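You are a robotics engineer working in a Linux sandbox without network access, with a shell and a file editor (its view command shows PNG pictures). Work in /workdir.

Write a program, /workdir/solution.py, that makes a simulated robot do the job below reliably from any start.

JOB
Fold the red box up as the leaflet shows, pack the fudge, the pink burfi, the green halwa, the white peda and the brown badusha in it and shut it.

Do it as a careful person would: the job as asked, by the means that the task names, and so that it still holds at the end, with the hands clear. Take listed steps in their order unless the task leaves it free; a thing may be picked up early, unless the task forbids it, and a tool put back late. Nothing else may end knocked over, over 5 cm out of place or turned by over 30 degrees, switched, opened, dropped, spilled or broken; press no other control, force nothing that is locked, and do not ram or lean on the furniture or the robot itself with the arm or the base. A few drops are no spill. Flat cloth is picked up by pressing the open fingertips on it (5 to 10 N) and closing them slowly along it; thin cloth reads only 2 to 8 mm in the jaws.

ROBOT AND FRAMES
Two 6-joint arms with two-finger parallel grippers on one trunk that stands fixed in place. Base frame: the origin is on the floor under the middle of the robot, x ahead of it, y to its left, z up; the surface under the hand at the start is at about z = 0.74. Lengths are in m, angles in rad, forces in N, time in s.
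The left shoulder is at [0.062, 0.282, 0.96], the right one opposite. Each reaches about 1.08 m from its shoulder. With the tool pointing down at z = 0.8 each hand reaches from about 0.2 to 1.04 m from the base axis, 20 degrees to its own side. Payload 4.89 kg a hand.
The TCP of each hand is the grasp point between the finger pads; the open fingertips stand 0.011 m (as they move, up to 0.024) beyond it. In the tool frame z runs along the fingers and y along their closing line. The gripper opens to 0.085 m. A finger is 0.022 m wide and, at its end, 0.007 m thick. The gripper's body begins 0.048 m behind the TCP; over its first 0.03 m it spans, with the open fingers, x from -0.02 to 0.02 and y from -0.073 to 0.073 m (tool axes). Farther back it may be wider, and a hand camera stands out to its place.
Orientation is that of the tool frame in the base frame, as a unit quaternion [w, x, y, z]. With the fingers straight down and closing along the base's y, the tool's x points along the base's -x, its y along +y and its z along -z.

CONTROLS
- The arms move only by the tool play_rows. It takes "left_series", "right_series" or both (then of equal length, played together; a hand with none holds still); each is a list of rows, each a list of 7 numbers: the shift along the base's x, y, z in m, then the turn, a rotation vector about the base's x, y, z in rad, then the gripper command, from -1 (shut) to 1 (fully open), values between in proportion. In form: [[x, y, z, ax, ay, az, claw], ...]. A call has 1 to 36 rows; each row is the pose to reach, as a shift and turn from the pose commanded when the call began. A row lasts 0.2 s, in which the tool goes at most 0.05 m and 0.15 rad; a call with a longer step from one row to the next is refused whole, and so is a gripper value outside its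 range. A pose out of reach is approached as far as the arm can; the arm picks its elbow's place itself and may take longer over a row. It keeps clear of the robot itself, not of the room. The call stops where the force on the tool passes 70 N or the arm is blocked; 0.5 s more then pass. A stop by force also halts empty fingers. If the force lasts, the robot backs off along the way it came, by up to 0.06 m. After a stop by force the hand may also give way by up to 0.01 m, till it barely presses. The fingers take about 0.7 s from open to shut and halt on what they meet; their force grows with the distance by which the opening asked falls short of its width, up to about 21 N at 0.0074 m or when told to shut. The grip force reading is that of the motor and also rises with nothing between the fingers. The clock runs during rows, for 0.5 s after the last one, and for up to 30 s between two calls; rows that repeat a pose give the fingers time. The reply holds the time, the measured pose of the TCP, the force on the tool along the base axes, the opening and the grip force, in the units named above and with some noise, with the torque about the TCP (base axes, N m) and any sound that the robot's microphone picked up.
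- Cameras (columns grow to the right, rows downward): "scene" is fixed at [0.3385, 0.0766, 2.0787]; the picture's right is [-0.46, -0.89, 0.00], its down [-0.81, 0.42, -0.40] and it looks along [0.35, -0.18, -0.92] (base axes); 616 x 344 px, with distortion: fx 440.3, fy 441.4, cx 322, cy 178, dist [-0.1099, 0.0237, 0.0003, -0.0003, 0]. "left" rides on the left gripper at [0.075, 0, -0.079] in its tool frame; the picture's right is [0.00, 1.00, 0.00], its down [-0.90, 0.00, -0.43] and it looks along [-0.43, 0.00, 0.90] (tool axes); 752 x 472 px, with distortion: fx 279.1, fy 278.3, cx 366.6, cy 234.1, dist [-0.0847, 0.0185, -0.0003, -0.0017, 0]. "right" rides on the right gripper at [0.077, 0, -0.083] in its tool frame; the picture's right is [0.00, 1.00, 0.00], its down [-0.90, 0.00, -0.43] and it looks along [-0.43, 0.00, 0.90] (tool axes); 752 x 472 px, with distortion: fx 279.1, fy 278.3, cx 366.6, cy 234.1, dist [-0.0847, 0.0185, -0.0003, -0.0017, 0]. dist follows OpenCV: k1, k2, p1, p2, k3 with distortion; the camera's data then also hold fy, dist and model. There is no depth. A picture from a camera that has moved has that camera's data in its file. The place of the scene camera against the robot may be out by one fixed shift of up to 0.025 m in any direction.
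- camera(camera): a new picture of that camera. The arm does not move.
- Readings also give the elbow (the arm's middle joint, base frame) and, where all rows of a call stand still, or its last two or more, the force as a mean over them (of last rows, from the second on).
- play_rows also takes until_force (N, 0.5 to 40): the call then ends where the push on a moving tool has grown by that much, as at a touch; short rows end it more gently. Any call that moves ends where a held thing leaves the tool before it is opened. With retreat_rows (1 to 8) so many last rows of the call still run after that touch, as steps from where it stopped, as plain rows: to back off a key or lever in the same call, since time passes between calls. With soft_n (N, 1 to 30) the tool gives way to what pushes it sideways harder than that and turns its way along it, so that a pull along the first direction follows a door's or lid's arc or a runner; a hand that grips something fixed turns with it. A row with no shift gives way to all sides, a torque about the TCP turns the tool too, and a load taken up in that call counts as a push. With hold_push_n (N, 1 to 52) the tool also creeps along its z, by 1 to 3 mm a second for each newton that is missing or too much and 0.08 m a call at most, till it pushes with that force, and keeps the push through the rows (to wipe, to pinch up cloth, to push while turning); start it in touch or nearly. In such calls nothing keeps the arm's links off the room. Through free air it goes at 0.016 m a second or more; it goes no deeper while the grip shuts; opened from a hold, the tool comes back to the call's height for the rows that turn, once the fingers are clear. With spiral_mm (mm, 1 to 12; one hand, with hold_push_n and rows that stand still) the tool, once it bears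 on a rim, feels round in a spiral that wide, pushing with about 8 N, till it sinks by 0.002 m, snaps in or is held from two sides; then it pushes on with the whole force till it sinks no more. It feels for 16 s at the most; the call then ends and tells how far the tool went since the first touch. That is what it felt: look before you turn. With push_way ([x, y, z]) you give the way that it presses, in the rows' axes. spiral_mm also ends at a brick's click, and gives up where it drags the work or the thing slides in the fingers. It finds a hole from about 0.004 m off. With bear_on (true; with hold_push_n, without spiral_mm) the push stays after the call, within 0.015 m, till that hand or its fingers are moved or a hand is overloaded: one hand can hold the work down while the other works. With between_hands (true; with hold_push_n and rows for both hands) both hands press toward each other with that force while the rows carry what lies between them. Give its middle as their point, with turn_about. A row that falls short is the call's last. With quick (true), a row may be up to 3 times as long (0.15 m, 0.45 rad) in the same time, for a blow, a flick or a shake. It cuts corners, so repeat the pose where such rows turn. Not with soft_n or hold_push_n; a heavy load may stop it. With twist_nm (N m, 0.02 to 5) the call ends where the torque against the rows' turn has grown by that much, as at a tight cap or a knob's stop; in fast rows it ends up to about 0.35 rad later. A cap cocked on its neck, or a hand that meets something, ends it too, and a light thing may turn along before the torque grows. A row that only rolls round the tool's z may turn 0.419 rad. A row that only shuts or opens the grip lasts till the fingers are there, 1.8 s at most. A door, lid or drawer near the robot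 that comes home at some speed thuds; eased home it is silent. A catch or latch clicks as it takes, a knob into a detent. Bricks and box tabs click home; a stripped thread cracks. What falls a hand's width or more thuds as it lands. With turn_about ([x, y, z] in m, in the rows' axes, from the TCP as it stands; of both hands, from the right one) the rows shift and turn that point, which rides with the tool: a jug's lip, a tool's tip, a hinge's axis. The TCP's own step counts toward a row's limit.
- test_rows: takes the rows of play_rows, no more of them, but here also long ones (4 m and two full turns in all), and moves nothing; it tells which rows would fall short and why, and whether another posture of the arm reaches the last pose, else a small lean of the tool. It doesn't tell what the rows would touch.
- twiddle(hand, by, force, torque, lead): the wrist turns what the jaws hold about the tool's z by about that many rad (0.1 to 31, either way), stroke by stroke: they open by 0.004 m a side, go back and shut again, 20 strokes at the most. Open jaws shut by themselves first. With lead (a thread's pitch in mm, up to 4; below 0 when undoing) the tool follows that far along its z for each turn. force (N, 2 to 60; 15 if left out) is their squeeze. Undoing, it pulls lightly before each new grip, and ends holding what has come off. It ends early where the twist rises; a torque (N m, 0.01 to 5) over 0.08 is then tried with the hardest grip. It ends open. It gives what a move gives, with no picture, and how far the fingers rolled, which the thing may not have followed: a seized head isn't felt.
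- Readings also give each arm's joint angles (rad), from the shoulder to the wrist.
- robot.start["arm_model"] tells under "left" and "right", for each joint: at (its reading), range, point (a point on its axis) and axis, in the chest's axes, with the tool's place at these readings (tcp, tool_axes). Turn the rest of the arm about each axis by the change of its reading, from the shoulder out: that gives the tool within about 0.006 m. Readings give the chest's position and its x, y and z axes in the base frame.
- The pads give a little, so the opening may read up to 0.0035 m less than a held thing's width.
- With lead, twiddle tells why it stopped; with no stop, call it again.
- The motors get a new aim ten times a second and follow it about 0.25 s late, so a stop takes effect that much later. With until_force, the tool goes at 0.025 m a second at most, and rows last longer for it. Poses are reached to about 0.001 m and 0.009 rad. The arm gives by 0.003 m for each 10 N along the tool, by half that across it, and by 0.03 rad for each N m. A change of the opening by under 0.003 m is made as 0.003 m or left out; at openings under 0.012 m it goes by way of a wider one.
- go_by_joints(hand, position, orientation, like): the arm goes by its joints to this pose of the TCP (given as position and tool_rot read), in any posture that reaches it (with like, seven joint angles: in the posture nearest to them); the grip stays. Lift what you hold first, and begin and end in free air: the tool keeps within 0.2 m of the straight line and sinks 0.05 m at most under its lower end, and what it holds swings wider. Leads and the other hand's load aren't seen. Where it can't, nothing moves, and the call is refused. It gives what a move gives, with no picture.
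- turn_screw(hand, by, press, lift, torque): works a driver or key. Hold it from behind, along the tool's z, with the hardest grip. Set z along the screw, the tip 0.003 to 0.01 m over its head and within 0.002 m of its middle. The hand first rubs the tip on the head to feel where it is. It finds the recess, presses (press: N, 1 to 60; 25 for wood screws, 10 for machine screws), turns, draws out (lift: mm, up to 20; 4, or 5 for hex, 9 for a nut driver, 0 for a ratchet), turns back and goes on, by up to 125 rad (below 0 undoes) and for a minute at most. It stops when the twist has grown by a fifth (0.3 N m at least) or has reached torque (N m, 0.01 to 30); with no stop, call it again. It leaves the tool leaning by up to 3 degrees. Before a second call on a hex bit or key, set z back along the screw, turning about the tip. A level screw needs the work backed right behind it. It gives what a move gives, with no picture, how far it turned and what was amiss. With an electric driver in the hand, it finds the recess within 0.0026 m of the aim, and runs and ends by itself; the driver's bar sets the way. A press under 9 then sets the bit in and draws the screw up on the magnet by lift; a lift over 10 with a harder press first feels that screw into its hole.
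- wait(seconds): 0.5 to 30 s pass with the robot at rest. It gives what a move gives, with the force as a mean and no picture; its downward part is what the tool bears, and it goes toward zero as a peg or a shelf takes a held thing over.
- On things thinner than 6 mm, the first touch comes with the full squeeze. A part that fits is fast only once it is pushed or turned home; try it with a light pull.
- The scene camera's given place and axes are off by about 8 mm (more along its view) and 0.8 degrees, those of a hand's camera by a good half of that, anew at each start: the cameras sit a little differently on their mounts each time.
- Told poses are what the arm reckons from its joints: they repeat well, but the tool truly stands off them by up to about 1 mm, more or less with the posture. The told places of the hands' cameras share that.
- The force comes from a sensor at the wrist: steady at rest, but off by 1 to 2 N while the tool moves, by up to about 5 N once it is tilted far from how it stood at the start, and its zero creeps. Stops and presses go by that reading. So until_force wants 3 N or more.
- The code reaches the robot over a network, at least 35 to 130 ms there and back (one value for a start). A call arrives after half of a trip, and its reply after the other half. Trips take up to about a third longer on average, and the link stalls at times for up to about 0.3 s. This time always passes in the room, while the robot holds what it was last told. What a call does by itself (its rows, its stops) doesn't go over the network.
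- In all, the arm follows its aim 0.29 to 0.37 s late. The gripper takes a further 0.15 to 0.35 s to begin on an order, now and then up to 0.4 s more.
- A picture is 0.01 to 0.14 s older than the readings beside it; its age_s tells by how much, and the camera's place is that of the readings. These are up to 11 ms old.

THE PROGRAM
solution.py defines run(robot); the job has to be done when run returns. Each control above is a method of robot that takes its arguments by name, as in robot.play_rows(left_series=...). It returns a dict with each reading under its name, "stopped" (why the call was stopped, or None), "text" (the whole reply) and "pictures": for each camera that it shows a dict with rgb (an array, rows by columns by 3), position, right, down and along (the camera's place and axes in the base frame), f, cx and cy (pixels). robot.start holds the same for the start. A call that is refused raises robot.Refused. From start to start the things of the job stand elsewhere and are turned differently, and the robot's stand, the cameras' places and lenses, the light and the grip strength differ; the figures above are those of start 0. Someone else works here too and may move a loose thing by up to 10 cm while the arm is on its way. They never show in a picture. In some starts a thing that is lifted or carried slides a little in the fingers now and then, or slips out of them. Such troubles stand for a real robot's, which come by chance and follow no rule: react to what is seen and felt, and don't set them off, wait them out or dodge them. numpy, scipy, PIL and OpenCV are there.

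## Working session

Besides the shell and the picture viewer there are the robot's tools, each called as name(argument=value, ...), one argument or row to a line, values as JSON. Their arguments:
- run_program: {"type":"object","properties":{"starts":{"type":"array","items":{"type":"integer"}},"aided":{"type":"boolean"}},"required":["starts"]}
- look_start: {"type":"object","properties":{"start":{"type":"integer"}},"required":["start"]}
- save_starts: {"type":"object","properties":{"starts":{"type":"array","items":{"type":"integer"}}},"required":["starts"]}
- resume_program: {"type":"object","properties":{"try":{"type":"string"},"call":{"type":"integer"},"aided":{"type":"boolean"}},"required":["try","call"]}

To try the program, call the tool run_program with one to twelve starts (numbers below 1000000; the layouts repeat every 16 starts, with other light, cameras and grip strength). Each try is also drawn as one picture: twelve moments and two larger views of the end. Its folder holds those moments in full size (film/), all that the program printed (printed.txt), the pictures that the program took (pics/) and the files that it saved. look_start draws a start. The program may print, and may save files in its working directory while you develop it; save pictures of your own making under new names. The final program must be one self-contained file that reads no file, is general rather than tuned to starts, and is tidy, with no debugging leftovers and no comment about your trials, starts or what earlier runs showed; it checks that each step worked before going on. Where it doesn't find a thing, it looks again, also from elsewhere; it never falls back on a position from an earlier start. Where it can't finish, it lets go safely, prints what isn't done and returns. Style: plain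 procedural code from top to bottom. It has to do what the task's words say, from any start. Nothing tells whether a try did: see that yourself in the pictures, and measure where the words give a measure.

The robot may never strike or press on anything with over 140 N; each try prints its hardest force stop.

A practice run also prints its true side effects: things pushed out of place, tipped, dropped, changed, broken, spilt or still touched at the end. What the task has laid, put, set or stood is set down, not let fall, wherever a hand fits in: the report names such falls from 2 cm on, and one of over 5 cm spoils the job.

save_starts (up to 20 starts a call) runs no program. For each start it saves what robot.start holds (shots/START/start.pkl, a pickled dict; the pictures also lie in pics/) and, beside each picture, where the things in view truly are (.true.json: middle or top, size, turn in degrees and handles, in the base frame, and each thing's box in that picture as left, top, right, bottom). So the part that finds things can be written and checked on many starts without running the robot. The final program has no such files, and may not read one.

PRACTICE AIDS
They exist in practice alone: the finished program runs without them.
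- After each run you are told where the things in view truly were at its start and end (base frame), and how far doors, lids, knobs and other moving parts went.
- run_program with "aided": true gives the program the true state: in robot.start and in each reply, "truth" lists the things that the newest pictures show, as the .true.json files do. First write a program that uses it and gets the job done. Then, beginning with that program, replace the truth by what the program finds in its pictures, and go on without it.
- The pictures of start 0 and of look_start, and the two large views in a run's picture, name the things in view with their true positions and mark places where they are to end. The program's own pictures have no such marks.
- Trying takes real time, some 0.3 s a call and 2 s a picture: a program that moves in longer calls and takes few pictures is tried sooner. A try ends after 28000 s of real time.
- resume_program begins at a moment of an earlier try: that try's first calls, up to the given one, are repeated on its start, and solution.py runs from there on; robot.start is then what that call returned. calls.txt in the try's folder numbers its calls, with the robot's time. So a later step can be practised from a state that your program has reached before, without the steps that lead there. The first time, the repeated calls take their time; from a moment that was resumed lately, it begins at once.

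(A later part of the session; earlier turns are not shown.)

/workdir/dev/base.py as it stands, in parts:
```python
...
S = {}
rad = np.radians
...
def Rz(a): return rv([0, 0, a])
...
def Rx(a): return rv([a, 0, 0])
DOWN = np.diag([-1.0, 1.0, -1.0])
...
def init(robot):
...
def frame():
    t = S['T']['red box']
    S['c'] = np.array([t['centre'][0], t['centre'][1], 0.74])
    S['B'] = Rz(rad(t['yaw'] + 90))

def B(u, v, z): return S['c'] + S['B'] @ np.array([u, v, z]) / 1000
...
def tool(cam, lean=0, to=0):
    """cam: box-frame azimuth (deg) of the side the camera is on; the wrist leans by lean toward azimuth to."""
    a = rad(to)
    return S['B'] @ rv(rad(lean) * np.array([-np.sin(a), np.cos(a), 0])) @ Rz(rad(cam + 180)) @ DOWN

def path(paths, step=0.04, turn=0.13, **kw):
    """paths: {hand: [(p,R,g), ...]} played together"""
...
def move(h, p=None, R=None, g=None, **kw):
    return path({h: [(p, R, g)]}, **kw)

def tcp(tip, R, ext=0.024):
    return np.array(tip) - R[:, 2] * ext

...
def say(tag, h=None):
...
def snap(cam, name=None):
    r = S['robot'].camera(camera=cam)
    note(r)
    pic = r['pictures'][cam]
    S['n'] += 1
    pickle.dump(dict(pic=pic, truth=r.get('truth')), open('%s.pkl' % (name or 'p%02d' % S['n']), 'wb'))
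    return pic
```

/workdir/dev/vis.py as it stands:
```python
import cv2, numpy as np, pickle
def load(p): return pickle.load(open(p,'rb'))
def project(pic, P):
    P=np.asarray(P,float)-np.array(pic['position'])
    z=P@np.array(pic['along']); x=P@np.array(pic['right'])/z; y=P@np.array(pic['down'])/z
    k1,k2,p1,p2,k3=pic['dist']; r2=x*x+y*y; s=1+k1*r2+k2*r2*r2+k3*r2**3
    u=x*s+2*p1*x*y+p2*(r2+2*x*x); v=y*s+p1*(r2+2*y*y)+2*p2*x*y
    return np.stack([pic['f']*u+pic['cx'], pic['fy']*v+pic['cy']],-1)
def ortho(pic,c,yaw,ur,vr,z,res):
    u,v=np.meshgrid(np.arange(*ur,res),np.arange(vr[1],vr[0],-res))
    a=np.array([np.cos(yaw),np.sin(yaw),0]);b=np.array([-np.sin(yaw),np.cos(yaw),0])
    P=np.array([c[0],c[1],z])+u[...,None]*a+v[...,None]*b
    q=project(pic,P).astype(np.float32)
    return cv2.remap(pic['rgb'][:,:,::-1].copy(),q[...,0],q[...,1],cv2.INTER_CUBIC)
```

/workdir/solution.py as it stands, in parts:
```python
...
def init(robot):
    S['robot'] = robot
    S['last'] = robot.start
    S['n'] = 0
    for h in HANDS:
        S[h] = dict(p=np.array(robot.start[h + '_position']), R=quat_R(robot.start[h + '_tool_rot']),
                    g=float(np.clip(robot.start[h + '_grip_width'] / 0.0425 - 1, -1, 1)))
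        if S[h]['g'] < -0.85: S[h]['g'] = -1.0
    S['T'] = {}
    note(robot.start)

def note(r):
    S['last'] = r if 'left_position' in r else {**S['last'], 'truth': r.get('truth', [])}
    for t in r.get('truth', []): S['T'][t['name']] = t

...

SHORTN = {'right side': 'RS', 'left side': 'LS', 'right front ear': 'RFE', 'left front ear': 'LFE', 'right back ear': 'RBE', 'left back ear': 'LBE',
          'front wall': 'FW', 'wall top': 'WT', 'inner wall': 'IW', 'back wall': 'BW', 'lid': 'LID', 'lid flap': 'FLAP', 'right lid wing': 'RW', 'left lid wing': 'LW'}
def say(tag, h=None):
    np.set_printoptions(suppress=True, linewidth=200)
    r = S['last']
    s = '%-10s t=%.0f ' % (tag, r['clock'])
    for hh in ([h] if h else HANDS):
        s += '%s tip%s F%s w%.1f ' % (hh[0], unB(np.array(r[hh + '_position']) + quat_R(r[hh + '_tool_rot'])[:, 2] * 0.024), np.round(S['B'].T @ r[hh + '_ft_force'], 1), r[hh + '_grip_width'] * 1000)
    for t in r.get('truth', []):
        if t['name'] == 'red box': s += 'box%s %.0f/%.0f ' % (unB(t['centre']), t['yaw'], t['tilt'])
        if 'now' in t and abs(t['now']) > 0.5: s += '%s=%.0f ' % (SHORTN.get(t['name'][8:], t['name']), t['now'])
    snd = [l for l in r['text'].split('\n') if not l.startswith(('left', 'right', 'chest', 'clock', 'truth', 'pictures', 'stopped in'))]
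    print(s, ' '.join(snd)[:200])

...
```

View /workdir/v/b.png

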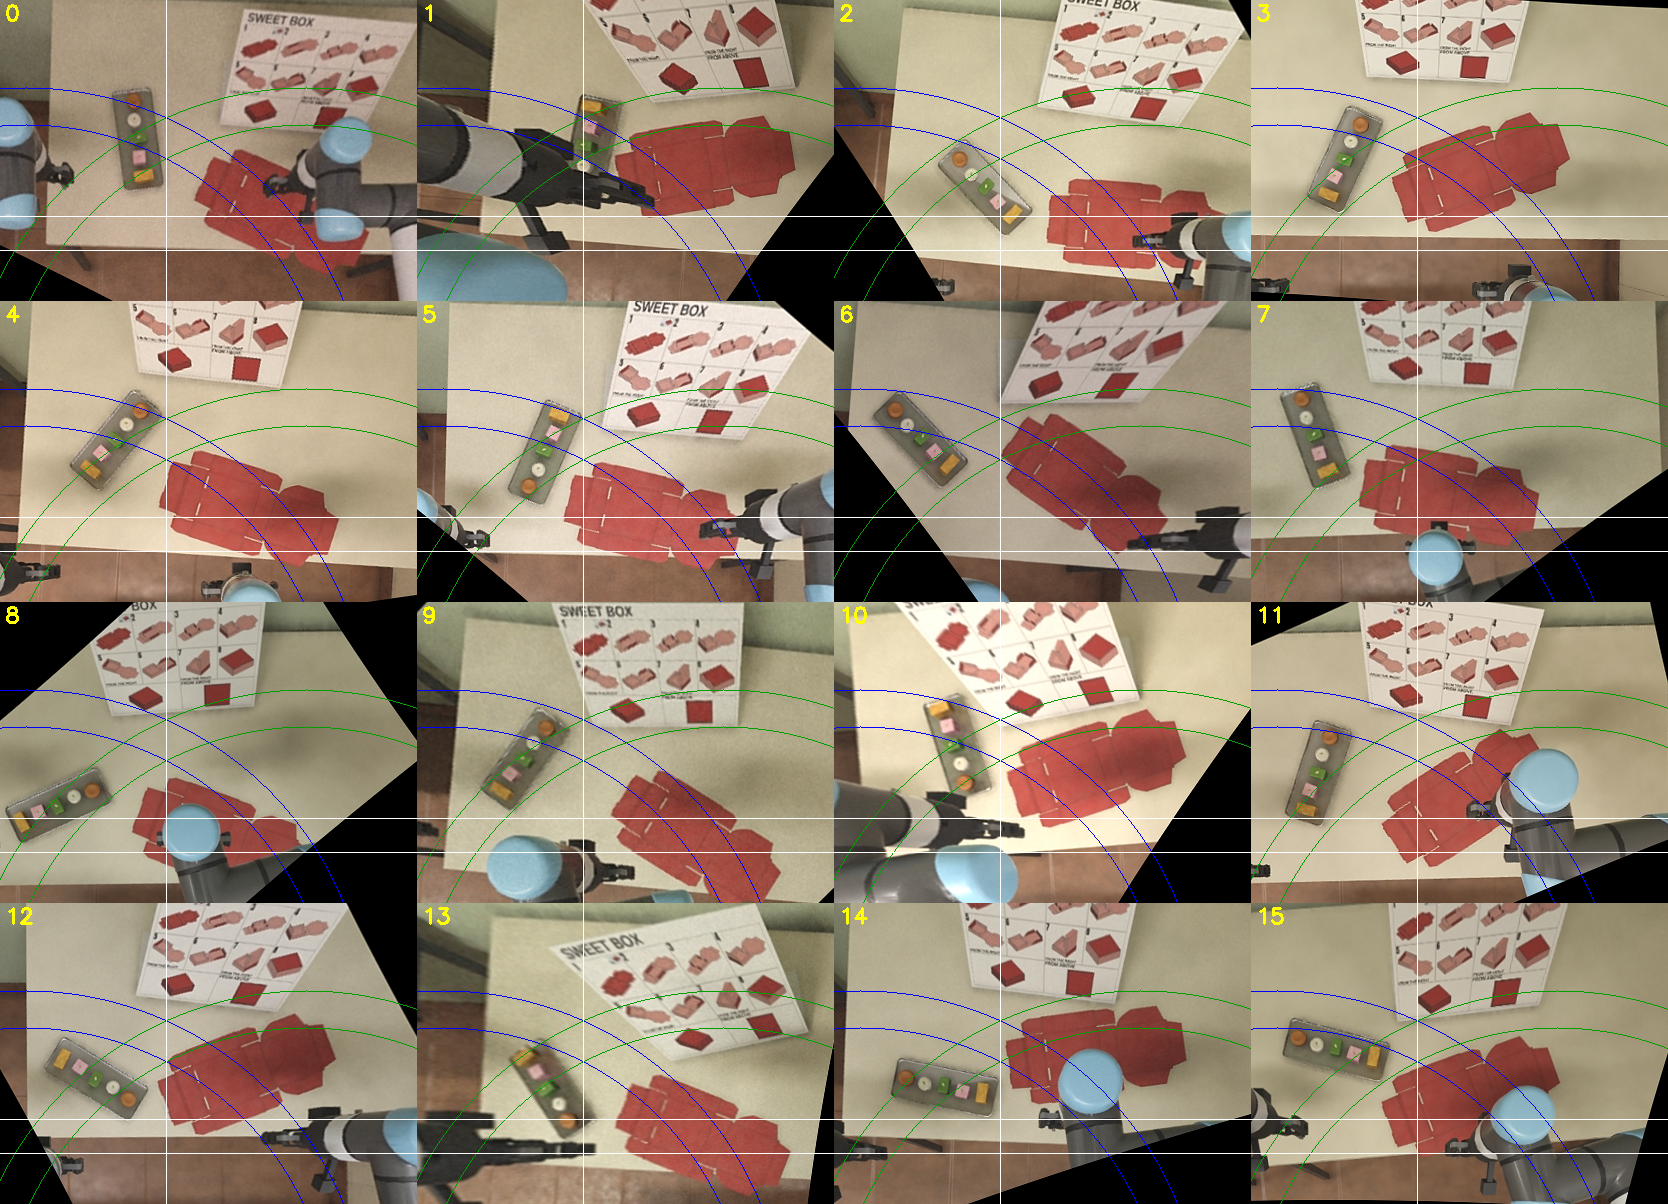

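```bash
cd /workdir
cat > dev/e1.py <<'EOF'
def ext(w): return 0.011 + 0.013 * (1 - (w / 0.085) ** 2)
def run(robot):
    init(robot); frame()
    P = np.array([0.62, -0.04, 0.93])
    Rl = Rx(-rad(64.5)) @ Rz(rad(-90)) @ DOWN
    cam = P + [0, 0.30, 0.14]
    move('left', [0.6, 0.3, 1.1], Rl, 1)
    move('left', cam - Rl @ np.array([0.075, 0, -0.079]), Rl, 1)
    for k, (a, g) in enumerate(((0, -1), (90, -1), (90, 0), (90, 1))):
        move('right', P, Rz(rad(a)) @ DOWN, g)
        path({'right': [(None, None, None)] * 3})
        snap('left', 'f%d' % k)
    move('left', [0.55, 0.3, 1.05], DOWN, 1)
    R = tool(-90)
    move('right', B(0, 0, 25), R, 1); snap('right')
    move('right', B(0, 0, 0), R, until_force=4, step=0.002); say('touch', 'right')
    path({'right': [(None, None, None)] * 4}, hold_push_n=8); say('press', 'right')
    move('right', S['right']['p'] + S['B'] @ [0, -0.03, 0], hold_push_n=8, step=0.005); say('drag', 'right'); print(S['last']['right_torque'])
    move('right', S['right']['p'] + S['B'] @ [0.02, 0, 0], hold_push_n=8, step=0.005); say('drag', 'right'); print(S['last']['right_torque'])
    move('right', R=Rz(rad(-15)) @ R, hold_push_n=8, turn=0.05); say('turn', 'right'); print(S['last']['right_torque'])
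    path({'right': [(None, None, None)] * 6}, hold_push_n=25); say('press', 'right')
    move('right', S['right']['p'] + S['B'] @ [0, -0.02, 0], hold_push_n=25, step=0.005); say('drag', 'right'); print(S['last']['right_torque'])
    move('right', R=Rz(rad(-30)) @ R, hold_push_n=25, turn=0.05); say('turn', 'right'); print(S['last']['right_torque'])
    move('right', S['right']['p'] + [0, 0, 0.02])
    # friction of the fingertip on held card
    frame()
    Rh = tool(30, 30, 210)
    move('right', B(200, 0, 60), tool(-90), -1)
    move('left', B(-20, 0, 100), Rh, -1)
    move('left', tcp(B(-20, 0, 14), Rh))
    move('left', tcp(B(-20, 0, -5), Rh), until_force=4, step=0.002); say('ltouch', 'left')
    path({'left': [(None, None, None)] * 8}, hold_push_n=45, bear_on=True, push_way=[0, 0, -1]); say('lpress', 'left')
    move('right', tcp(B(200, 0, 8), tool(-90)))
    move('right', tcp(B(200, 0, -5), tool(-90)), until_force=4, step=0.002)
    path({'right': [(None, None, None)] * 4}, hold_push_n=10); say('press', 'right')
    for k in range(2):
        move('right', S['right']['p'] + S['B'] @ [0.008, 0, 0], hold_push_n=10, step=0.002); say('slide', 'right')
    move('right', S['right']['p'] + [0, 0, 0.02]); say('up', 'right')
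EOF
cat dev/base.py dev/e1.py > solution.py
```

```text
(no output)
```

run_program(
  starts=[3],
  aided=true,
)

```text
start 3: the program ran to its end; ended at 65 s after 37 calls; force stops 0; side effects: wr sweet box is still touched; picture: runs/016_start3/film.png
truly, at the start (base frame, m): red box middle [0.792, -0.128, 0.741], turned -160.0 degrees; fudge middle [0.74, 0.254, 0.755], turned -111.0 degrees; red box inside top [0.793, -0.13, 0.743], turned -160.0 degrees; pink burfi middle [0.794, 0.237, 0.754], turned -118.0 degrees; green halwa middle [0.843, 0.208, 0.754], turned -112.0 degrees; white peda middle [0.896, 0.191, 0.753], turned -114.0 degrees; brown badusha middle [0.945, 0.163, 0.754], turned -114.0 degrees; red box right side middle [0.696, -0.163, 0.741], turned to -0.0 degrees (shut 90.0, open 0.0); red box right front ear middle [0.659, -0.062, 0.741], turned to -0.0 degrees (shut 90.0, open 0.0); red box right back ear middle [0.733, -0.263, 0.741], turned to 0.0 degrees (shut 90.0, open 0.0); red box front wall middle [0.755, -0.027, 0.741], turned to -0.0 degrees (shut 90.0, open 0.0); red box wall top middle [0.745, 0.0, 0.741], turned to -0.0 degrees (shut 90.0, open 0.0)
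truly, at the end (base frame, m): red box middle [0.755, -0.157, 0.741], turned -160.0 degrees; fudge middle [0.74, 0.254, 0.755], turned -111.0 degrees; red box inside top [0.755, -0.158, 0.743], turned -160.0 degrees; pink burfi middle [0.794, 0.237, 0.754], turned -118.0 degrees; green halwa middle [0.843, 0.208, 0.754], turned -112.0 degrees; white peda middle [0.896, 0.191, 0.753], turned -114.0 degrees; brown badusha middle [0.945, 0.163, 0.754], turned -114.0 degrees; red box lid middle [0.828, -0.353, 0.741], turned to -0.0 degrees (shut 90.0, open 0.0); red box front wall middle [0.717, -0.056, 0.742], turned to 0.1 degrees (shut 90.0, open 0.0); red box right lid wing middle [0.743, -0.388, 0.742], turned to 0.0 degrees (shut 90.0, open 0.0); red box lid flap middle [0.862, -0.444, 0.742], turned to 0.0 degrees (shut 90.0, open 0.0); red box left lid wing middle [0.915, -0.324, 0.742], turned to 0.0 degrees (shut 90.0, open 0.0); red box right side middle [0.659, -0.192, 0.742], turned to 0.0 degrees (shut 90.0, open 0.0); red box wall top middle [0.707, -0.029, 0.742], turned to -0.0 degrees (shut 90.0, open 0.0); red box left side middle [0.85, -0.121, 0.742], turned to 0.0 degrees (shut 90.0, open 0.0); red box back wall middle [0.792, -0.257, 0.741], turned to 0.0 degrees (shut 90.0, open 0.0)
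truly, parts that move: red box right side turns from 90 (shut) to 0 (open) degrees: -0 at the start, -0 to -0 on the way, 0 at the end; red box right front ear turns from 90 (shut) to 0 (open) degrees: -0 at the start, -0 to -0 on the way, 0 at the end; red box right back ear turns from 90 (shut) to 0 (open) degrees: 0 at the start, 0 to 0 on the way, 0 at the end; red box front wall turns from 90 (shut) to 0 (open) degrees: -0 at the start, -0 to 0.1 on the way, 0.1 at the end; red box wall top turns from 90 (shut) to 0 (open) degrees: -0 at the start, -0 to -0 on the way, -0 at the end; red box inner wall turns from 90 (shut) to 0 (open) degrees: 0 at the start, 0 to 0 on the way, 0 at the end; red box left front ear turns from 90 (shut) to 0 (open) degrees: -0 at the start, -0 to -0 on the way, 0 at the end; red box left side turns from 90 (shut) to 0 (open) degrees: -0 at the start, -0 to -0 on the way, 0 at the end
STOP stopped in row 9 (right hand): the force on the tool changed by as much as 
touch      t=30 r tip[ 0.2 -0.4 -9.9] F[ 0.1 -0.3  1.1] w85.1 box[0. 0. 1.] -160/0  
press      t=32 r tip[  0.2  -0.4 -10.1] F[ 0.1 -2.8  8.5] w85.6 box[0. 0. 1.] -160/0  
drag       t=34 r tip[ -0.  -28.4 -10.4] F[-0.7  3.   7. ] w85.6 box[ -0.1 -26.6   1. ] -159/0  
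[-0.02, 0.03, 0.04]
drag       t=35 r tip[ 18.9 -29.3 -10.5] F[-2.6 -1.   8.3] w86.0 box[ 15.4 -27.9   1. ] -159/0  
[0.21, 0.11, 0.0]
turn       t=37 r tip[ 20.6 -28.4 -10.5] F[ 0.1 -0.5  8.9] w85.6 box[ 15.4 -27.9   1. ] -159/0  
[-0.15, -0.01, 0.23]
press      t=39 r tip[ 20.6 -28.2 -10.8] F[ 0.5 -3.1 23. ] w86.0 box[ 15.4 -27.9   1. ] -159/0  
drag       t=40 r tip[ 20.5 -43.8 -11.6] F[ 0.   7.7 23.5] w86.9 box[ 14.3 -42.5   1. ] -159/0  
[0.3, 0.1, -0.09]
turn       t=42 r tip[ 20.5 -46.1 -13.2] F[-0.3  3.1 22.8] w88.0 box[ 14.3 -42.5   1. ] -159/0  
[-0.14, 0.12, 0.55]
STOP stopped in row 1 (right hand): the held thing left the tool; the commanded 
STOP stopped in row 6 (left hand): the force on the tool changed by as much as w
ltouch     t=53 l tip[-19.9   0.7   8.6] F[-0.8  0.4  3. ] w0.0 box[0. 0. 1.] -160/0  
lpress     t=56 l tip[-19.7   0.3   8.2] F[-10.   -6.4  44.8] w0.0 box[0. 0. 1.] -160/0  
STOP stopped in row 6 (right hand): the force on the tool changed by as much as 
press      t=61 r tip[200.2   0.4   2.6] F[ 0.2 -1.8 11.1] w0.0 box[ 0.9 -0.3  1. ] -160/0  
slide      t=62 r tip[206.1   1.3   2.8] F[-5.2 -1.2  8.8] w0.0 box[ 0.9 -0.3  1. ] -160/0  
slide      t=64 r tip[213.6   1.3   2.9] F[-5.9 -0.8  9. ] w0.0 box[ 0.9 -0.3  1. ] -160/0  
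up         t=65 r tip[215.9  -0.1  17.4] F[ 0.1 -0.5 -0.3] w0.0 box[1.3 0.6 1. ] -160/0
```

```bash
cd /workdir; d=$(ls -d runs/* | tail -1); python3 -c "
import sys; sys.path.insert(0,'dev')
from vis import *
o=[]
for k in range(4):
  pic=load('$d/f%d.pkl'%k)['pic']
  a,b=np.meshgrid(np.arange(-100,100,.5),np.arange(200,-30,-.5))
  P=np.stack([0.62+a/1000,-0.04+0*a,0.93+b/1000],-1)
  q=project(pic,P).astype(np.float32)
  im=cv2.remap(pic['rgb'][:,:,::-1].copy(),q[...,0],q[...,1],cv2.INTER_CUBIC)
  im=(255*(im/255.)**0.6).astype(np.uint8)
  for t in range(-80,100,20): cv2.line(im,((t+100)*2,0),((t+100)*2,460),(255,200,0) if t else (0,0,255),1)
  for t in range(-20,200,20): cv2.line(im,(0,(200-t)*2),(400,(200-t)*2),(255,200,0) if t else (0,0,255),1); cv2.putText(im,str(t),(2,(200-t)*2-2),0,.4,(0,0,0))
  o.append(im)
cv2.imwrite('v/b.png',np.hstack(o))
"
```

```text
(no output)
```

View /workdir/v/b.png

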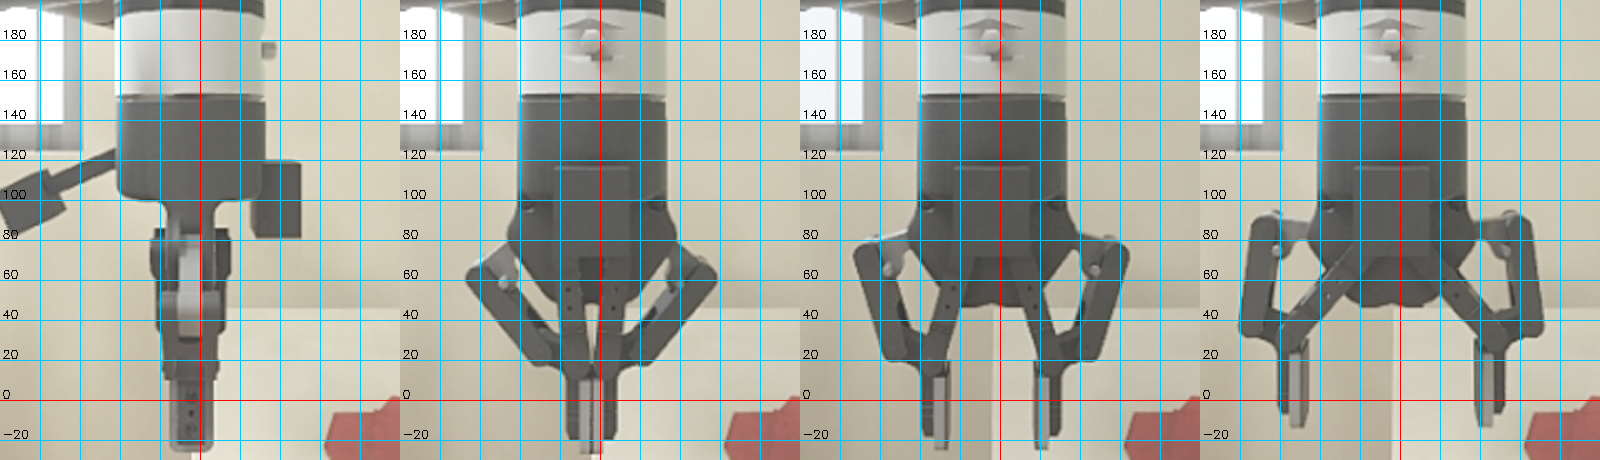

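```bash
cd /workdir
mkdir -p src; cat > src/10_motion.py <<'EOF'
"""Fold the sweet box as its leaflet shows, pack the five sweets in it and shut it.

Places on the box are given in its own frame, in mm: u runs from the front wall (-) to the lid (+),
v across it (+ away from the robot) and z up from the table. Azimuths are degrees from u toward v.
"""
import cv2
import numpy as np
from scipy.optimize import least_squares
from scipy.spatial.transform import Rotation

HANDS = ("left", "right")
UP = np.array([0.0, 0.0, 1.0])
DOWN = np.diag([-1.0, 1.0, -1.0])
TABLE_Z = 0.74
FULL_OPEN = 85.0

world = {}


class Trouble(Exception):
    """A step that did not work and cannot be put right."""


# ---------------------------------------------------------------- geometry

def sin(degrees):
    return np.sin(np.radians(degrees))


def cos(degrees):
    return np.cos(np.radians(degrees))


def heading(azimuth):
    return np.array([cos(azimuth), sin(azimuth), 0.0])


def turn(axis, degrees):
    return Rotation.from_rotvec(np.radians(degrees) * np.asarray(axis, float)).as_matrix()


def turn_between(start, end):
    return Rotation.from_matrix(end @ start.T).as_rotvec()


def wrap(degrees, period=360.0):
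    return (degrees + period / 2) % period - period / 2


def box_axes():
    return turn(UP, world["box"][2])


def on_box(point, box=None):
    """The base-frame place of a point given in mm in the frame of the box, which stands at (x, y, yaw)."""
    x, y, yaw = world["box"] if box is None else box
    return np.array([x, y, world["table"]]) + np.asarray(point, float) @ turn(UP, yaw).T / 1000


def in_box(place):
    return (np.asarray(place) - on_box([0, 0, 0])) @ box_axes() * 1000


def attitude(camera, lean=0.0, toward=0.0, yaw=None):
    """Tool axes with the camera on the side `camera` and the wrist leaning by `lean` to the side `toward`."""
    yaw = world["box"][2] if yaw is None else yaw
    return turn(heading(yaw + toward + 90), lean) @ turn(UP, yaw + camera + 180) @ DOWN


def tip_reach(opening):
    """How far the fingertips stand beyond the TCP, in m, at this opening in mm."""
    return np.interp(opening, [0, 20, 42.5, 65, 85], [0.024, 0.0236, 0.0217, 0.0174, 0.011])


def tips_at(point, axes, opening=0.0, box=None):
    """The pose (TCP, axes, opening) that has the middle between the fingertips at this point of the box."""
    return on_box(point, box) - axes[:, 2] * tip_reach(opening), axes, opening


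# ---------------------------------------------------------------- moving the arms

def measured(hand):
    reply = world["reply"]
    w, x, y, z = reply[hand + "_tool_rot"]
    return np.array(reply[hand + "_position"]), Rotation.from_quat([x, y, z, w]).as_matrix()


def tips(hand):
    """Where the fingertips are, in the frame of the box."""
    place, axes = measured(hand)
    return in_box(place + axes[:, 2] * tip_reach(opening_of(hand)))


def opening_of(hand):
    return world["reply"][hand + "_grip_width"] * 1000


def force(hand):
    return np.array(world["reply"][hand + "_ft_force"])


def resync(hand):
    """Take the measured pose for the commanded one, where the two have come apart."""
    place, axes = measured(hand)
    aim, aim_axes, opening = world[hand]
    if np.linalg.norm(turn_between(axes, aim_axes)) < 0.02:
        axes = aim_axes
    world[hand] = (place if np.linalg.norm(place - aim) > 0.0012 else aim, axes, opening)


def play(routes, step=40.0, swing=7.5, loaded=False, **options):
    """Lead each hand of `routes` through its poses, in rows of at most `step` mm and `swing` degrees.

    `loaded` says that the hands end up bearing on something. Returns why the move was stopped, or None.
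    """
    rows = {hand: [] for hand in routes}
    last = {hand: world[hand] for hand in routes}
    for index in range(max(len(route) for route in routes.values())):
        goal = {hand: route[min(index, len(route) - 1)] for hand, route in routes.items()}
        shift = {hand: goal[hand][0] - last[hand][0] for hand in routes}
        spin = {hand: turn_between(last[hand][1], goal[hand][1]) for hand in routes}
        need = [max(np.linalg.norm(shift[hand]) * 1000 / step, np.degrees(np.linalg.norm(spin[hand])) / swing)
                for hand in routes]
        count = max(1, int(np.ceil(max(need) - 1e-6)))
        for hand in routes:
            for part in np.arange(1, count + 1) / count:
                rows[hand].append((last[hand][0] + shift[hand] * part,
                                   Rotation.from_rotvec(spin[hand] * part).as_matrix() @ last[hand][1], goal[hand][2]))
        last = goal
    for first in range(0, len(next(iter(rows.values()))), 36):
        series = {}
        for hand in routes:
            place, axes, _ = world[hand]
            batch = rows[hand][first:first + 36]
            series[hand + "_series"] = [[*map(float, p - place), *map(float, turn_between(axes, a)),
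                                         float(np.clip(2 * o / FULL_OPEN - 1, -1, 1))] for p, a, o in batch]
            world[hand] = batch[-1]
        world["reply"] = reply = world["robot"].play_rows(**series, **options)
        world["heard"] += reply["text"]
        for hand in routes:
            if reply["stopped"] or not loaded or "hold_push_n" in options:
                resync(hand)
        if reply["stopped"]:
            return reply["stopped"]
    return None


def move(hand, *poses, **options):
    return play({hand: poses}, **options)


def shifted(hand, shift):
    """The hand's commanded pose, shifted by so many mm along the axes of the box."""
    place, axes, opening = world[hand]
    return place + box_axes() @ np.asarray(shift, float) / 1000, axes, opening


def go(hand, *poses, **options):
    """A move through free air that has to arrive."""
    stopped = move(hand, *poses, **options)
    if not stopped and np.linalg.norm(measured(hand)[0] - poses[-1][0]) > 0.0012:
        stopped = move(hand, poses[-1])
    if stopped or np.linalg.norm(measured(hand)[0] - poses[-1][0]) > 0.004:
        raise Trouble(f"the {hand} hand did not get to its place ({stopped or 'out of reach'})")


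def travel(hand, pose, height=110.0):
    """Rise till the fingertips are `height` mm over the table, cross over and come down to the pose."""
    place, axes, opening = world[hand]
    level = world["table"] + height / 1000 + 0.024
    over = [np.array([*p[:2], max(p[2], level)]) for p in (place, pose[0])]
    go(hand, (over[0], axes, opening), (over[1], pose[1], pose[2]), pose)


def feel(hand, way, reach, newtons=4.0):
    """Creep up to `reach` mm along `way` (box axes) till the fingers touch something."""
    return bool(move(hand, shifted(hand, np.asarray(way, float) * reach), step=1.5, until_force=newtons))


def push_way(way):
    return [float(part) for part in box_axes() @ np.asarray(way, float)]


def press_down(hand, spot, axes, newtons=45.0):
    """Set the shut fingers on the card at `spot` and leave them pressing on it."""
    edge = 11 * abs(axes[2, 0]) + 6.5 * abs(axes[2, 1])
    travel(hand, tips_at([*spot, 9 + edge], axes))
    if not feel(hand, -UP, 14):
        raise Trouble("no card under the holding hand")
    move(hand, *[world[hand]] * 6, hold_push_n=newtons, push_way=push_way(-UP), bear_on=True)


def let_up(hand, height=30.0):
    move(hand, shifted(hand, UP * (height + 15)), step=10)
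EOF
cat > src/30_fold.py <<'EOF'


# ---------------------------------------------------------------- folding

def slide_blank(goal):
    """Drag the flat blank to the pose `goal` with one hand pressing on each end."""
    spots = {"left": [-110, 0], "right": [200, 0]}
    axes = {"left": attitude(-90, 25, 135 + 90, -90), "right": attitude(-90, 10, -90, -90)}
    for hand in HANDS:
        travel(hand, tips_at([*spots[hand], 14], axes[hand]))
        if not feel(hand, -UP, 16):
            raise Trouble("no card under the sliding hand")
    start = np.array(world["box"])
    change = np.array([goal[0] - start[0], goal[1] - start[1], wrap(goal[2] - start[2])])
    count = int(max(np.hypot(*change[:2]) / 0.02, abs(change[2]) / 4)) + 1
    routes = {}
    for hand in HANDS:
        place, spot = world[hand][0], [*spots[hand], 0]
        routes[hand] = [world[hand]] * 3 + [(place + on_box(spot, start + change * part) - on_box(spot), axes[hand], 0.0)
                                            for part in np.arange(1, count + 1) / count]
    play(routes, step=12, hold_push_n=7, push_way=push_way(-UP))
    play({hand: [shifted(hand, UP * 40)] for hand in HANDS}, step=10)
    world["box"] = tuple(goal)


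def raise_edge(hand, hinge, out, length, axes, top=45.0, newtons=16.0):
    """Bend a flat flap up by `top` degrees by the friction of the fingers' back, pressed against its edge.

    The flap's crease runs through `hinge` (u, v), and it lies `length` mm from there toward the azimuth `out`.
    """
    hinge, way = np.array([*hinge, 0.0]), heading(out)
    travel(hand, tips_at(hinge + way * (length + 14) + UP * 7, axes))
    if not feel(hand, -UP, 14, 3):
        raise Trouble("no table beside the flap")
    if not feel(hand, -way, 16):
        raise Trouble("no edge where the flap should end")
    move(hand, *[world[hand]] * 5, hold_push_n=newtons, push_way=push_way(-way))
    angles = np.linspace(0, top, int(top / 7) + 1)
    for low, high in zip(angles, angles[1:]):
        middle = (low + high) / 2
        chord = (UP * cos(middle) - way * sin(middle)) * length * np.radians(high - low)
        move(hand, shifted(hand, chord), step=np.linalg.norm(chord) / 4, hold_push_n=newtons,
             push_way=push_way(-way * cos(middle) - UP * sin(middle)))
    move(hand, shifted(hand, way * (length * (1 - cos(top)) + 24)), step=8)


def over_fold(hand, hinge, out, length, axes, start=16.0, end=170.0):
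    """Sweep a raised flap over, far enough for it to spring back to upright."""
    hinge, way = np.array([*hinge, 1.5]), heading(out)
    route = []
    for angle in np.arange(start, 90, 8):
        across = length * cos(angle) + 1.5 * sin(angle) + 11
        route.append(hinge + way * across + UP * max(1.0, length * sin(angle) - np.interp(angle, [15, 50], [13, 10])))
    for angle in np.linspace(90, end, 11):
        radius = length - 9
        corner = way * (radius * cos(angle) + 6.5 * sin(angle)) + UP * (radius * sin(angle) - 6.5 * cos(angle))
        route.append(hinge + corner + way * 6 - UP * 5)
    go(hand, tips_at(route[0] + way * 14 + UP * 25, axes), tips_at(route[0] + way * 12, axes))
    move(hand, *[tips_at(point, axes) for point in route], step=8, loaded=True)
    back = route[:-12:-2] + [route[-11] + way * 25]
    move(hand, *[tips_at(point, axes) for point in back], tips_at(back[-1] + UP * 40, axes), step=12)


def fold_ear(end, side, axes, reach=140.0):
    """Sweep the ear at this end (-1 front, 1 back) of this side (-1 near, 1 far) round into the box."""
    hinge = np.array([78.5 * end, 76.5 * side, 20.0])
    route = [hinge + 38 * np.array([end * cos(angle), -side * sin(angle), 0]) for angle in np.linspace(-45, reach, 14)]
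    route = [route[0] + [0, side * 14, 0]] + route
    travel("right", tips_at(route[0], axes), 85)
    move("right", *[tips_at(point, axes) for point in route], step=10, loaded=True)
    back = route[-2:4:-2]
    move("right", *[tips_at(point, axes) for point in back], tips_at(back[-1] + UP * 55, axes), step=15)


def fold_sides():
    press_down("left", (-50, 0), attitude(-90, 35, 200))
    for side in (-1, 1):
        raise_edge("right", (10, 76.5 * side), 90 * side, 51, attitude(0))
        over_fold("right", (55, 76.5 * side), 90 * side, 51, attitude(-90))


def fold_ears():
    for side in (-1, 1):
        fold_ear(1, side, attitude(-90))
    for side in (1, -1):
        let_up("left")
        press_down("left", (-170, -45 * side), attitude(-90, 25, 195), 35)
        fold_ear(-1, side, attitude(0))
    let_up("left")
EOF
cat > dev/wrap.py <<'EOF'


# ================= development wrapper =================
import pickle, sys
np.set_printoptions(suppress=True, linewidth=200)
TRUE = {}
SHORTN = {'right side': 'RS', 'left side': 'LS', 'right front ear': 'RFE', 'left front ear': 'LFE', 'right back ear': 'RBE', 'left back ear': 'LBE',
          'front wall': 'FW', 'wall top': 'WT', 'inner wall': 'IW', 'back wall': 'BW', 'lid': 'LID', 'lid flap': 'FLAP', 'right lid wing': 'RW', 'left lid wing': 'LW'}
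LOG = []
class Spy:
    def __init__(s, robot):
        s.r = robot; s.start = robot.start; s.Refused = robot.Refused; s.n = 0; s.shown = {}
        s.take(robot.start)
    def take(s, r):
        for t in r.get('truth', []): TRUE[t['name']] = t
    def __getattr__(s, name):
        f = getattr(s.r, name)
        def call(**kw):
            r = f(**kw); s.n += 1; s.take(r)
            fr = sys._getframe(1); names = []
            while fr and fr.f_code.co_name != 'run':
                if fr.f_code.co_name not in ('play', 'move', 'go', '<listcomp>'): names.append(fr.f_code.co_name)
                fr = fr.f_back
            line = '%d t%.0f %s ' % (s.n, r.get('clock', 0), '<'.join(names[:2]))
            if name == 'camera':
                pickle.dump(dict(pic=r['pictures'][kw['camera']], truth=r.get('truth'), box=world.get('box'), reply={k: v for k, v in world['reply'].items() if k not in ('pictures', 'truth')}, by=names), open('c%03d.pkl' % s.n, 'wb'))
                line += 'CAM ' + kw['camera'] + ' '
            elif 'box' in world:
                for h in HANDS:
                    if h + '_series' in kw or name == 'wait':
                        w, x, y, z = r[h + '_tool_rot']; A = Rotation.from_quat([x, y, z, w]).as_matrix()
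                        p = in_box(np.array(r[h + '_position']) + A[:, 2] * tip_reach(r[h + '_grip_width'] * 1000))
                        line += '%s(%.1f %.1f %.1f) F(%.1f %.1f %.1f) ' % (h[0], *p, *(box_axes().T @ r[h + '_ft_force']))
                        if r[h + '_grip_width'] > 0.001: line += 'w%.1f g%.1f ' % (r[h + '_grip_width'] * 1000, r[h + '_finger_force'])
            for t in r.get('truth', []):
                if t['name'] == 'red box' and 'box' in world: v = '(%.0f %.0f %.0f y%.0f t%.0f)' % (*in_box(t['centre']), wrap(t['yaw'] + 90 - world['box'][2]), t['tilt']); k = 'box'
                elif 'now' in t: v = '%d' % round(t['now']); k = SHORTN.get(t['name'][8:], t['name'])
                else: continue
                if s.shown.get(k, '0') != v: line += '%s=%s ' % (k, v); s.shown[k] = v
            extra = [l for l in r['text'].split('\n') if not l.startswith(('left_', 'right_', 'chest', 'clock', 'truth', 'pictures', 'taken')) and 'joints allow' not in l]
            line += ' '.join(extra).replace('the force on the tool changed by as much as was asked; the commanded pose now lies on the row\'s line, as far along as the tool got', 'touch').replace('stopped in row', 'STOP')[:170]
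            LOG.append(line); open('log.txt', 'a').write(line + '\n')
            return r
        return call

def begin(robot):
    robot = Spy(robot)
    world.update(robot=robot, reply=robot.start, table=TABLE_Z, heard='')
    if 'left_position' not in robot.start: world['reply'] = robot.wait(seconds=0.5)
    for hand in HANDS:
        o = opening_of(hand)
        world[hand] = (*measured(hand), 0.0 if o < 2 else min(o, 85.0))
    return robot

def true_box():
    t = TRUE['red box']
    world['box'] = (t['centre'][0], t['centre'][1], wrap(t['yaw'] + 90))
    for k, a in (('red box front wall', 0), ('red box back wall', 180), ('red box lid', 180)):
        if k in TRUE and False: pass

def see(*cams):
    for c in cams: world['robot'].camera(camera=c)

def angles():
    print({SHORTN[k[8:]]: round(t['now']) for k, t in TRUE.items() if 'now' in t and k[8:] in SHORTN})
EOF
cat > mk.sh <<'EOF'
#!/bin/bash
cd /workdir
if [ "$1" = final ]; then cat src/*.py > solution.py; else cat src/*.py dev/wrap.py dev/exp.py > solution.py; fi
python3 -m py_compile solution.py && wc -l solution.py
EOF
cat > lg <<'EOF'
#!/bin/bash
# lg [from [to]] : log of the newest run
d=$(ls -d /workdir/runs/* | tail -1); sed -n "${1:-1},${2:-\$}p" $d/log.txt
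EOF
chmod +x mk.sh lg
cat > dev/exp.py <<'EOF'

def run(robot):
    begin(robot); true_box()
    slide_blank((0.785, -0.20, -90))
    go('right', tips_at([30, 40, 220], attitude(-90))); see('right'); true_box(); print(world['box'])
    fold_sides()
    see('right', 'left'); angles()
    fold_ears()
    go('right', tips_at([30, 40, 220], attitude(-90))); see('right'); angles()
EOF
./mk.sh
```

```text
357 solution.py
```

run_program(
  starts=[3],
  aided=true,
)

```text
start 3: the program crashed; ended at 127 s after 52 calls; force stops 1, the hardest at 74 N; side effects: wr sweet box inner is still touched; wr sweet box left front ear is still touched; picture: runs/017_start3/film.png
truly, at the start (base frame, m): red box middle [0.792, -0.128, 0.741], turned -160.0 degrees; fudge middle [0.74, 0.254, 0.755], turned -111.0 degrees; red box inside top [0.793, -0.13, 0.743], turned -160.0 degrees; pink burfi middle [0.794, 0.237, 0.754], turned -118.0 degrees; green halwa middle [0.843, 0.208, 0.754], turned -112.0 degrees; white peda middle [0.896, 0.191, 0.753], turned -114.0 degrees; brown badusha middle [0.945, 0.163, 0.754], turned -114.0 degrees; red box right side middle [0.696, -0.163, 0.741], turned to -0.0 degrees (shut 90.0, open 0.0); red box right front ear middle [0.659, -0.062, 0.741], turned to -0.0 degrees (shut 90.0, open 0.0); red box right back ear middle [0.733, -0.263, 0.741], turned to 0.0 degrees (shut 90.0, open 0.0); red box front wall middle [0.755, -0.027, 0.741], turned to -0.0 degrees (shut 90.0, open 0.0); red box wall top middle [0.745, 0.0, 0.741], turned to -0.0 degrees (shut 90.0, open 0.0)
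truly, at the end (base frame, m): red box middle [0.79, -0.197, 0.742], turned -175.0 degrees; fudge middle [0.74, 0.254, 0.755], turned -111.0 degrees; red box inside top [0.79, -0.199, 0.743], turned -175.0 degrees; pink burfi middle [0.794, 0.237, 0.754], turned -118.0 degrees; green halwa middle [0.843, 0.208, 0.754], turned -112.0 degrees; white peda middle [0.896, 0.191, 0.753], turned -114.0 degrees; brown badusha middle [0.945, 0.163, 0.754], turned -114.0 degrees; red box left front ear middle [0.878, -0.087, 0.765], turned to -31.8 degrees (shut 90.0, open 0.0); red box inner wall middle [0.777, -0.033, 0.741], turned to 0.7 degrees (shut 90.0, open 0.0); red box wall top middle [0.779, -0.061, 0.742], turned to 0.1 degrees (shut 90.0, open 0.0); red box front wall middle [0.781, -0.09, 0.742], turned to -1.1 degrees (shut 90.0, open 0.0); red box right front ear middle [0.681, -0.098, 0.751], turned to 0.0 degrees (shut 90.0, open 0.0); red box left side middle [0.871, -0.191, 0.767], turned to 79.5 degrees (shut 90.0, open 0.0); red box right side middle [0.689, -0.205, 0.75], turned to 19.3 degrees (shut 90.0, open 0.0); red box left back ear middle [0.85, -0.276, 0.772], turned to 79.4 degrees (shut 90.0, open 0.0); red box back wall middle [0.798, -0.304, 0.742], turned to 0.3 degrees (shut 90.0, open 0.0)
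truly, parts that move: red box right side turns from 90 (shut) to 0 (open) degrees: -0 at the start, -0 to 47.2 on the way, 19.3 at the end; red box right front ear turns from 90 (shut) to 0 (open) degrees: -0 at the start, -0 to -0 on the way, 0 at the end; red box right back ear turns from 90 (shut) to 0 (open) degrees: 0 at the start, 0 to 0 on the way, 0 at the end; red box front wall turns from 90 (shut) to 0 (open) degrees: -0 at the start, -1.1 to 0.1 on the way, -1.1 at the end; red box wall top turns from 90 (shut) to 0 (open) degrees: -0 at the start, -0 to 0.1 on the way, 0.1 at the end; red box inner wall turns from 90 (shut) to 0 (open) degrees: 0 at the start, 0 to 0.7 on the way, 0.7 at the end; red box left front ear turns from 90 (shut) to 0 (open) degrees: -0 at the start, -38.6 to -0 on the way, -31.8 at the end; red box left side turns from 90 (shut) to 0 (open) degrees: -0 at the start, -0 to 150.8 on the way, 79.5 at the end
(0.789, -0.197, -85.0)
{'RS': 19, 'RFE': 0, 'RBE': 0, 'FW': 0, 'WT': 0, 'IW': 0, 'LFE': -33, 'LS': 82, 'BW': 0, 'LID': 0, 'RW': 0, 'LW': 0, 'FLAP': 0, 'LBE': -33}
Traceback (most recent call last):
  File "solution.py", line 356, in run
    fold_ears()
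    ~~~~~~~~~^^
  File "solution.py", line 282, in fold_ears
    fold_ear(-1, side, attitude(0))
    ~~~~~~~~^^^^^^^^^^^^^^^^^^^^^^^
  File "solution.py", line 263, in fold_ear
    travel("right", tips_at(route[0], axes), 85)
    ~~~~~~^^^^^^^^^^^^^^^^^^^^^^^^^^^^^^^^^^^^^^
  File "solution.py", line 172, in travel
    go(hand, (over[0], axes, opening), (over[1], pose[1], pose[2]), pose)
    ~~^^^^^^^^^^^^^^^^^^^^^^^^^^^^^^^^^^^^^^^^^^^^^^^^^^^^^^^^^^^^^^^^^^^
  File "solution.py", line 164, in go
    raise Trouble(f"the {hand} hand did not get to its place ({stopped or 'out of reach'})")
<run_path>.Trouble: the right hand did not get to its place (stopped in row 15 (right hand): the force on the tool passed its limit at 74 N (the readings are from after the stop); the commanded pose is now the measured one)
```

```bash
cd /workdir; ./lg
```

```text
1 t4 travel<slide_blank l(-109.9 -0.1 14.3) F(-0.7 -0.1 2.2) box=(0 0 1 y0 t0) 
2 t6 feel<slide_blank l(-109.6 0.4 7.2) F(-0.6 0.4 2.8) box=(0 0 2 y0 t0) STOP 9 (left hand): touch
3 t10 travel<slide_blank r(200.7 0.1 14.1) F(0.5 -0.7 0.6) 
4 t12 feel<slide_blank r(200.7 0.1 4.9) F(0.3 -0.3 1.4) STOP 10 (right hand): touch
5 t16 slide_blank l(-38.1 6.9 7.1) F(-2.8 -0.1 5.5) r(253.2 -98.8 4.8) F(-1.2 1.6 5.8) box=(63 -26 2 y-15 t0) 
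6 t18 slide_blank l(-37.6 6.5 44.4) F(-0.5 0.3 1.4) r(253.4 -99.8 41.3) F(0.0 -0.2 0.1) box=(64 -26 2 y-15 t0) 
7 t20  r(29.3 40.3 220.6) F(0.5 -0.0 -0.7) box=(-3 4 2 y5 t0) 
8 t0 see CAM right 
9 t22 travel<press_down l(-50.3 0.7 15.1) F(-2.1 -0.2 1.9) box=(0 0 2 y0 t0) 
10 t25 feel<press_down l(-50.6 0.5 7.4) F(-1.0 -0.5 3.2) box=(0 0 1 y0 t0) STOP 9 (left hand): touch
11 t27 press_down<fold_sides l(-50.4 0.6 5.5) F(-9.0 -8.6 45.2) 
12 t32 travel<raise_edge r(10.4 -141.4 7.9) F(-0.0 -0.3 0.1) 
13 t34 feel<raise_edge r(10.0 -141.2 0.0) F(0.4 -0.6 0.6) box=(0 1 1 y0 t0) STOP 8 (right hand): touch
14 t37 feel<raise_edge r(10.0 -132.6 0.0) F(0.9 -2.6 0.3) STOP 9 (right hand): touch
15 t38 raise_edge<fold_sides r(10.4 -130.4 0.0) F(2.6 -13.2 3.6) box=(0 2 1 y0 t0) 
16 t40 raise_edge<fold_sides r(11.4 -128.4 4.2) F(4.3 -14.0 -0.7) box=(0 3 1 y0 t0) RS=5 
17 t42 raise_edge<fold_sides r(11.7 -126.2 11.3) F(4.3 -14.9 -0.9) box=(0 4 1 y0 t0) RS=13 
18 t43 raise_edge<fold_sides r(12.2 -122.8 17.5) F(6.2 -14.8 0.4) box=(-1 5 1 y1 t0) RS=20 
19 t45 raise_edge<fold_sides r(12.0 -119.5 24.4) F(6.1 -16.0 3.5) RS=29 
20 t46 raise_edge<fold_sides r(12.0 -115.5 30.8) F(4.8 -14.8 5.3) box=(-0 6 1 y1 t0) RS=37 
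21 t48 raise_edge<fold_sides r(11.7 -109.4 37.1) F(4.6 -13.3 7.7) RS=47 
22 t50 raise_edge<fold_sides r(10.2 -144.8 34.6) F(0.5 0.3 -0.1) RS=19 
23 t53 over_fold<fold_sides r(54.8 -149.0 2.4) F(-0.0 -0.5 0.3) 
24 t58 over_fold<fold_sides r(54.9 -42.2 10.0) F(-0.4 -1.0 -0.1) 
25 t62 over_fold<fold_sides r(54.8 -114.0 78.1) F(0.5 -0.3 -0.9) box=(1 6 1 y1 t0) 
26 t66 travel<raise_edge r(9.8 141.8 7.2) F(0.0 -0.6 0.8) box=(0 5 1 y1 t0) 
27 t68 feel<raise_edge r(9.7 141.4 0.0) F(0.2 -0.3 1.0) STOP 9 (right hand): touch
28 t70 feel<raise_edge r(10.3 139.0 0.1) F(0.3 0.7 0.2) STOP 4 (right hand): touch
29 t71 raise_edge<fold_sides r(11.0 136.9 1.5) F(2.0 13.4 0.0) LS=2 
30 t73 raise_edge<fold_sides r(11.7 135.1 8.0) F(3.5 12.9 -0.3) box=(0 4 1 y0 t0) LS=9 
31 t74 raise_edge<fold_sides r(12.0 133.0 14.6) F(4.0 15.4 -0.3) box=(0 3 1 y0 t0) LS=17 
32 t76 raise_edge<fold_sides r(11.8 129.8 21.8) F(4.2 14.4 2.0) LS=26 
33 t78 raise_edge<fold_sides r(12.0 125.9 28.2) F(4.1 14.3 4.3) LS=34 
34 t79 raise_edge<fold_sides r(12.2 121.0 34.5) F(3.9 13.0 6.5) LS=44 
35 t81 raise_edge<fold_sides r(12.2 115.1 39.8) F(4.5 11.5 7.9) LS=52 
36 t82 raise_edge<fold_sides r(9.9 149.0 33.2) F(0.2 -0.9 0.1) LS=23 
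37 t86 over_fold<fold_sides r(55.2 149.4 3.3) F(-0.1 -0.3 0.5) 
38 t91 over_fold<fold_sides r(55.5 50.5 24.1) F(1.9 17.0 18.4) box=(1 2 1 y-1 t0) LBE=-39 LS=151 LFE=-39 
39 t94 over_fold<fold_sides r(54.6 114.5 78.7) F(0.3 -0.2 -0.3) LBE=-33 LS=82 LFE=-33 
40 t0 see CAM right 
41 t0 see CAM left 
42 t97 travel<fold_ear r(105.0 -116.9 20.1) F(0.1 -0.1 0.3) 
43 t101 fold_ear<fold_ears r(49.1 -51.4 20.0) F(0.3 0.2 0.3) 
44 t105 fold_ear<fold_ears r(114.9 -68.0 75.5) F(-0.0 -0.1 -0.6) 
45 t107 travel<fold_ear r(104.7 117.8 20.3) F(0.1 -0.3 0.5) 
46 t111 fold_ear<fold_ears r(49.1 51.7 20.3) F(0.8 -0.7 0.1) LBE=156 LS=81 
47 t114 fold_ear<fold_ears r(115.0 69.1 75.3) F(-0.1 -0.5 -0.1) LBE=79 
48 t116 let_up<fold_ears l(-50.2 0.1 25.1) F(-1.6 -0.1 1.4) box=(0 1 2 y0 t0) LS=82 
49 t119 travel<press_down l(-170.3 -44.5 13.4) F(-1.0 -0.3 0.9) 
50 t121 feel<press_down l(-170.3 -44.5 5.9) F(-1.0 0.2 2.7) STOP 9 (left hand): touch
51 t123 press_down<fold_ears l(-170.2 -44.6 4.4) F(-4.4 -7.5 33.9) LS=81 
52 t127 travel<fold_ear r(-105.3 118.9 40.3) F(-0.8 -0.1 3.0) LFE=-32 IW=1 FW=-1 LS=80 stops so far: 1, the hardest at 74 N STOP 15 (right hand): the force on the tool passed its limit at 74 N (the readings are from after the stop); the commanded pose is no
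```

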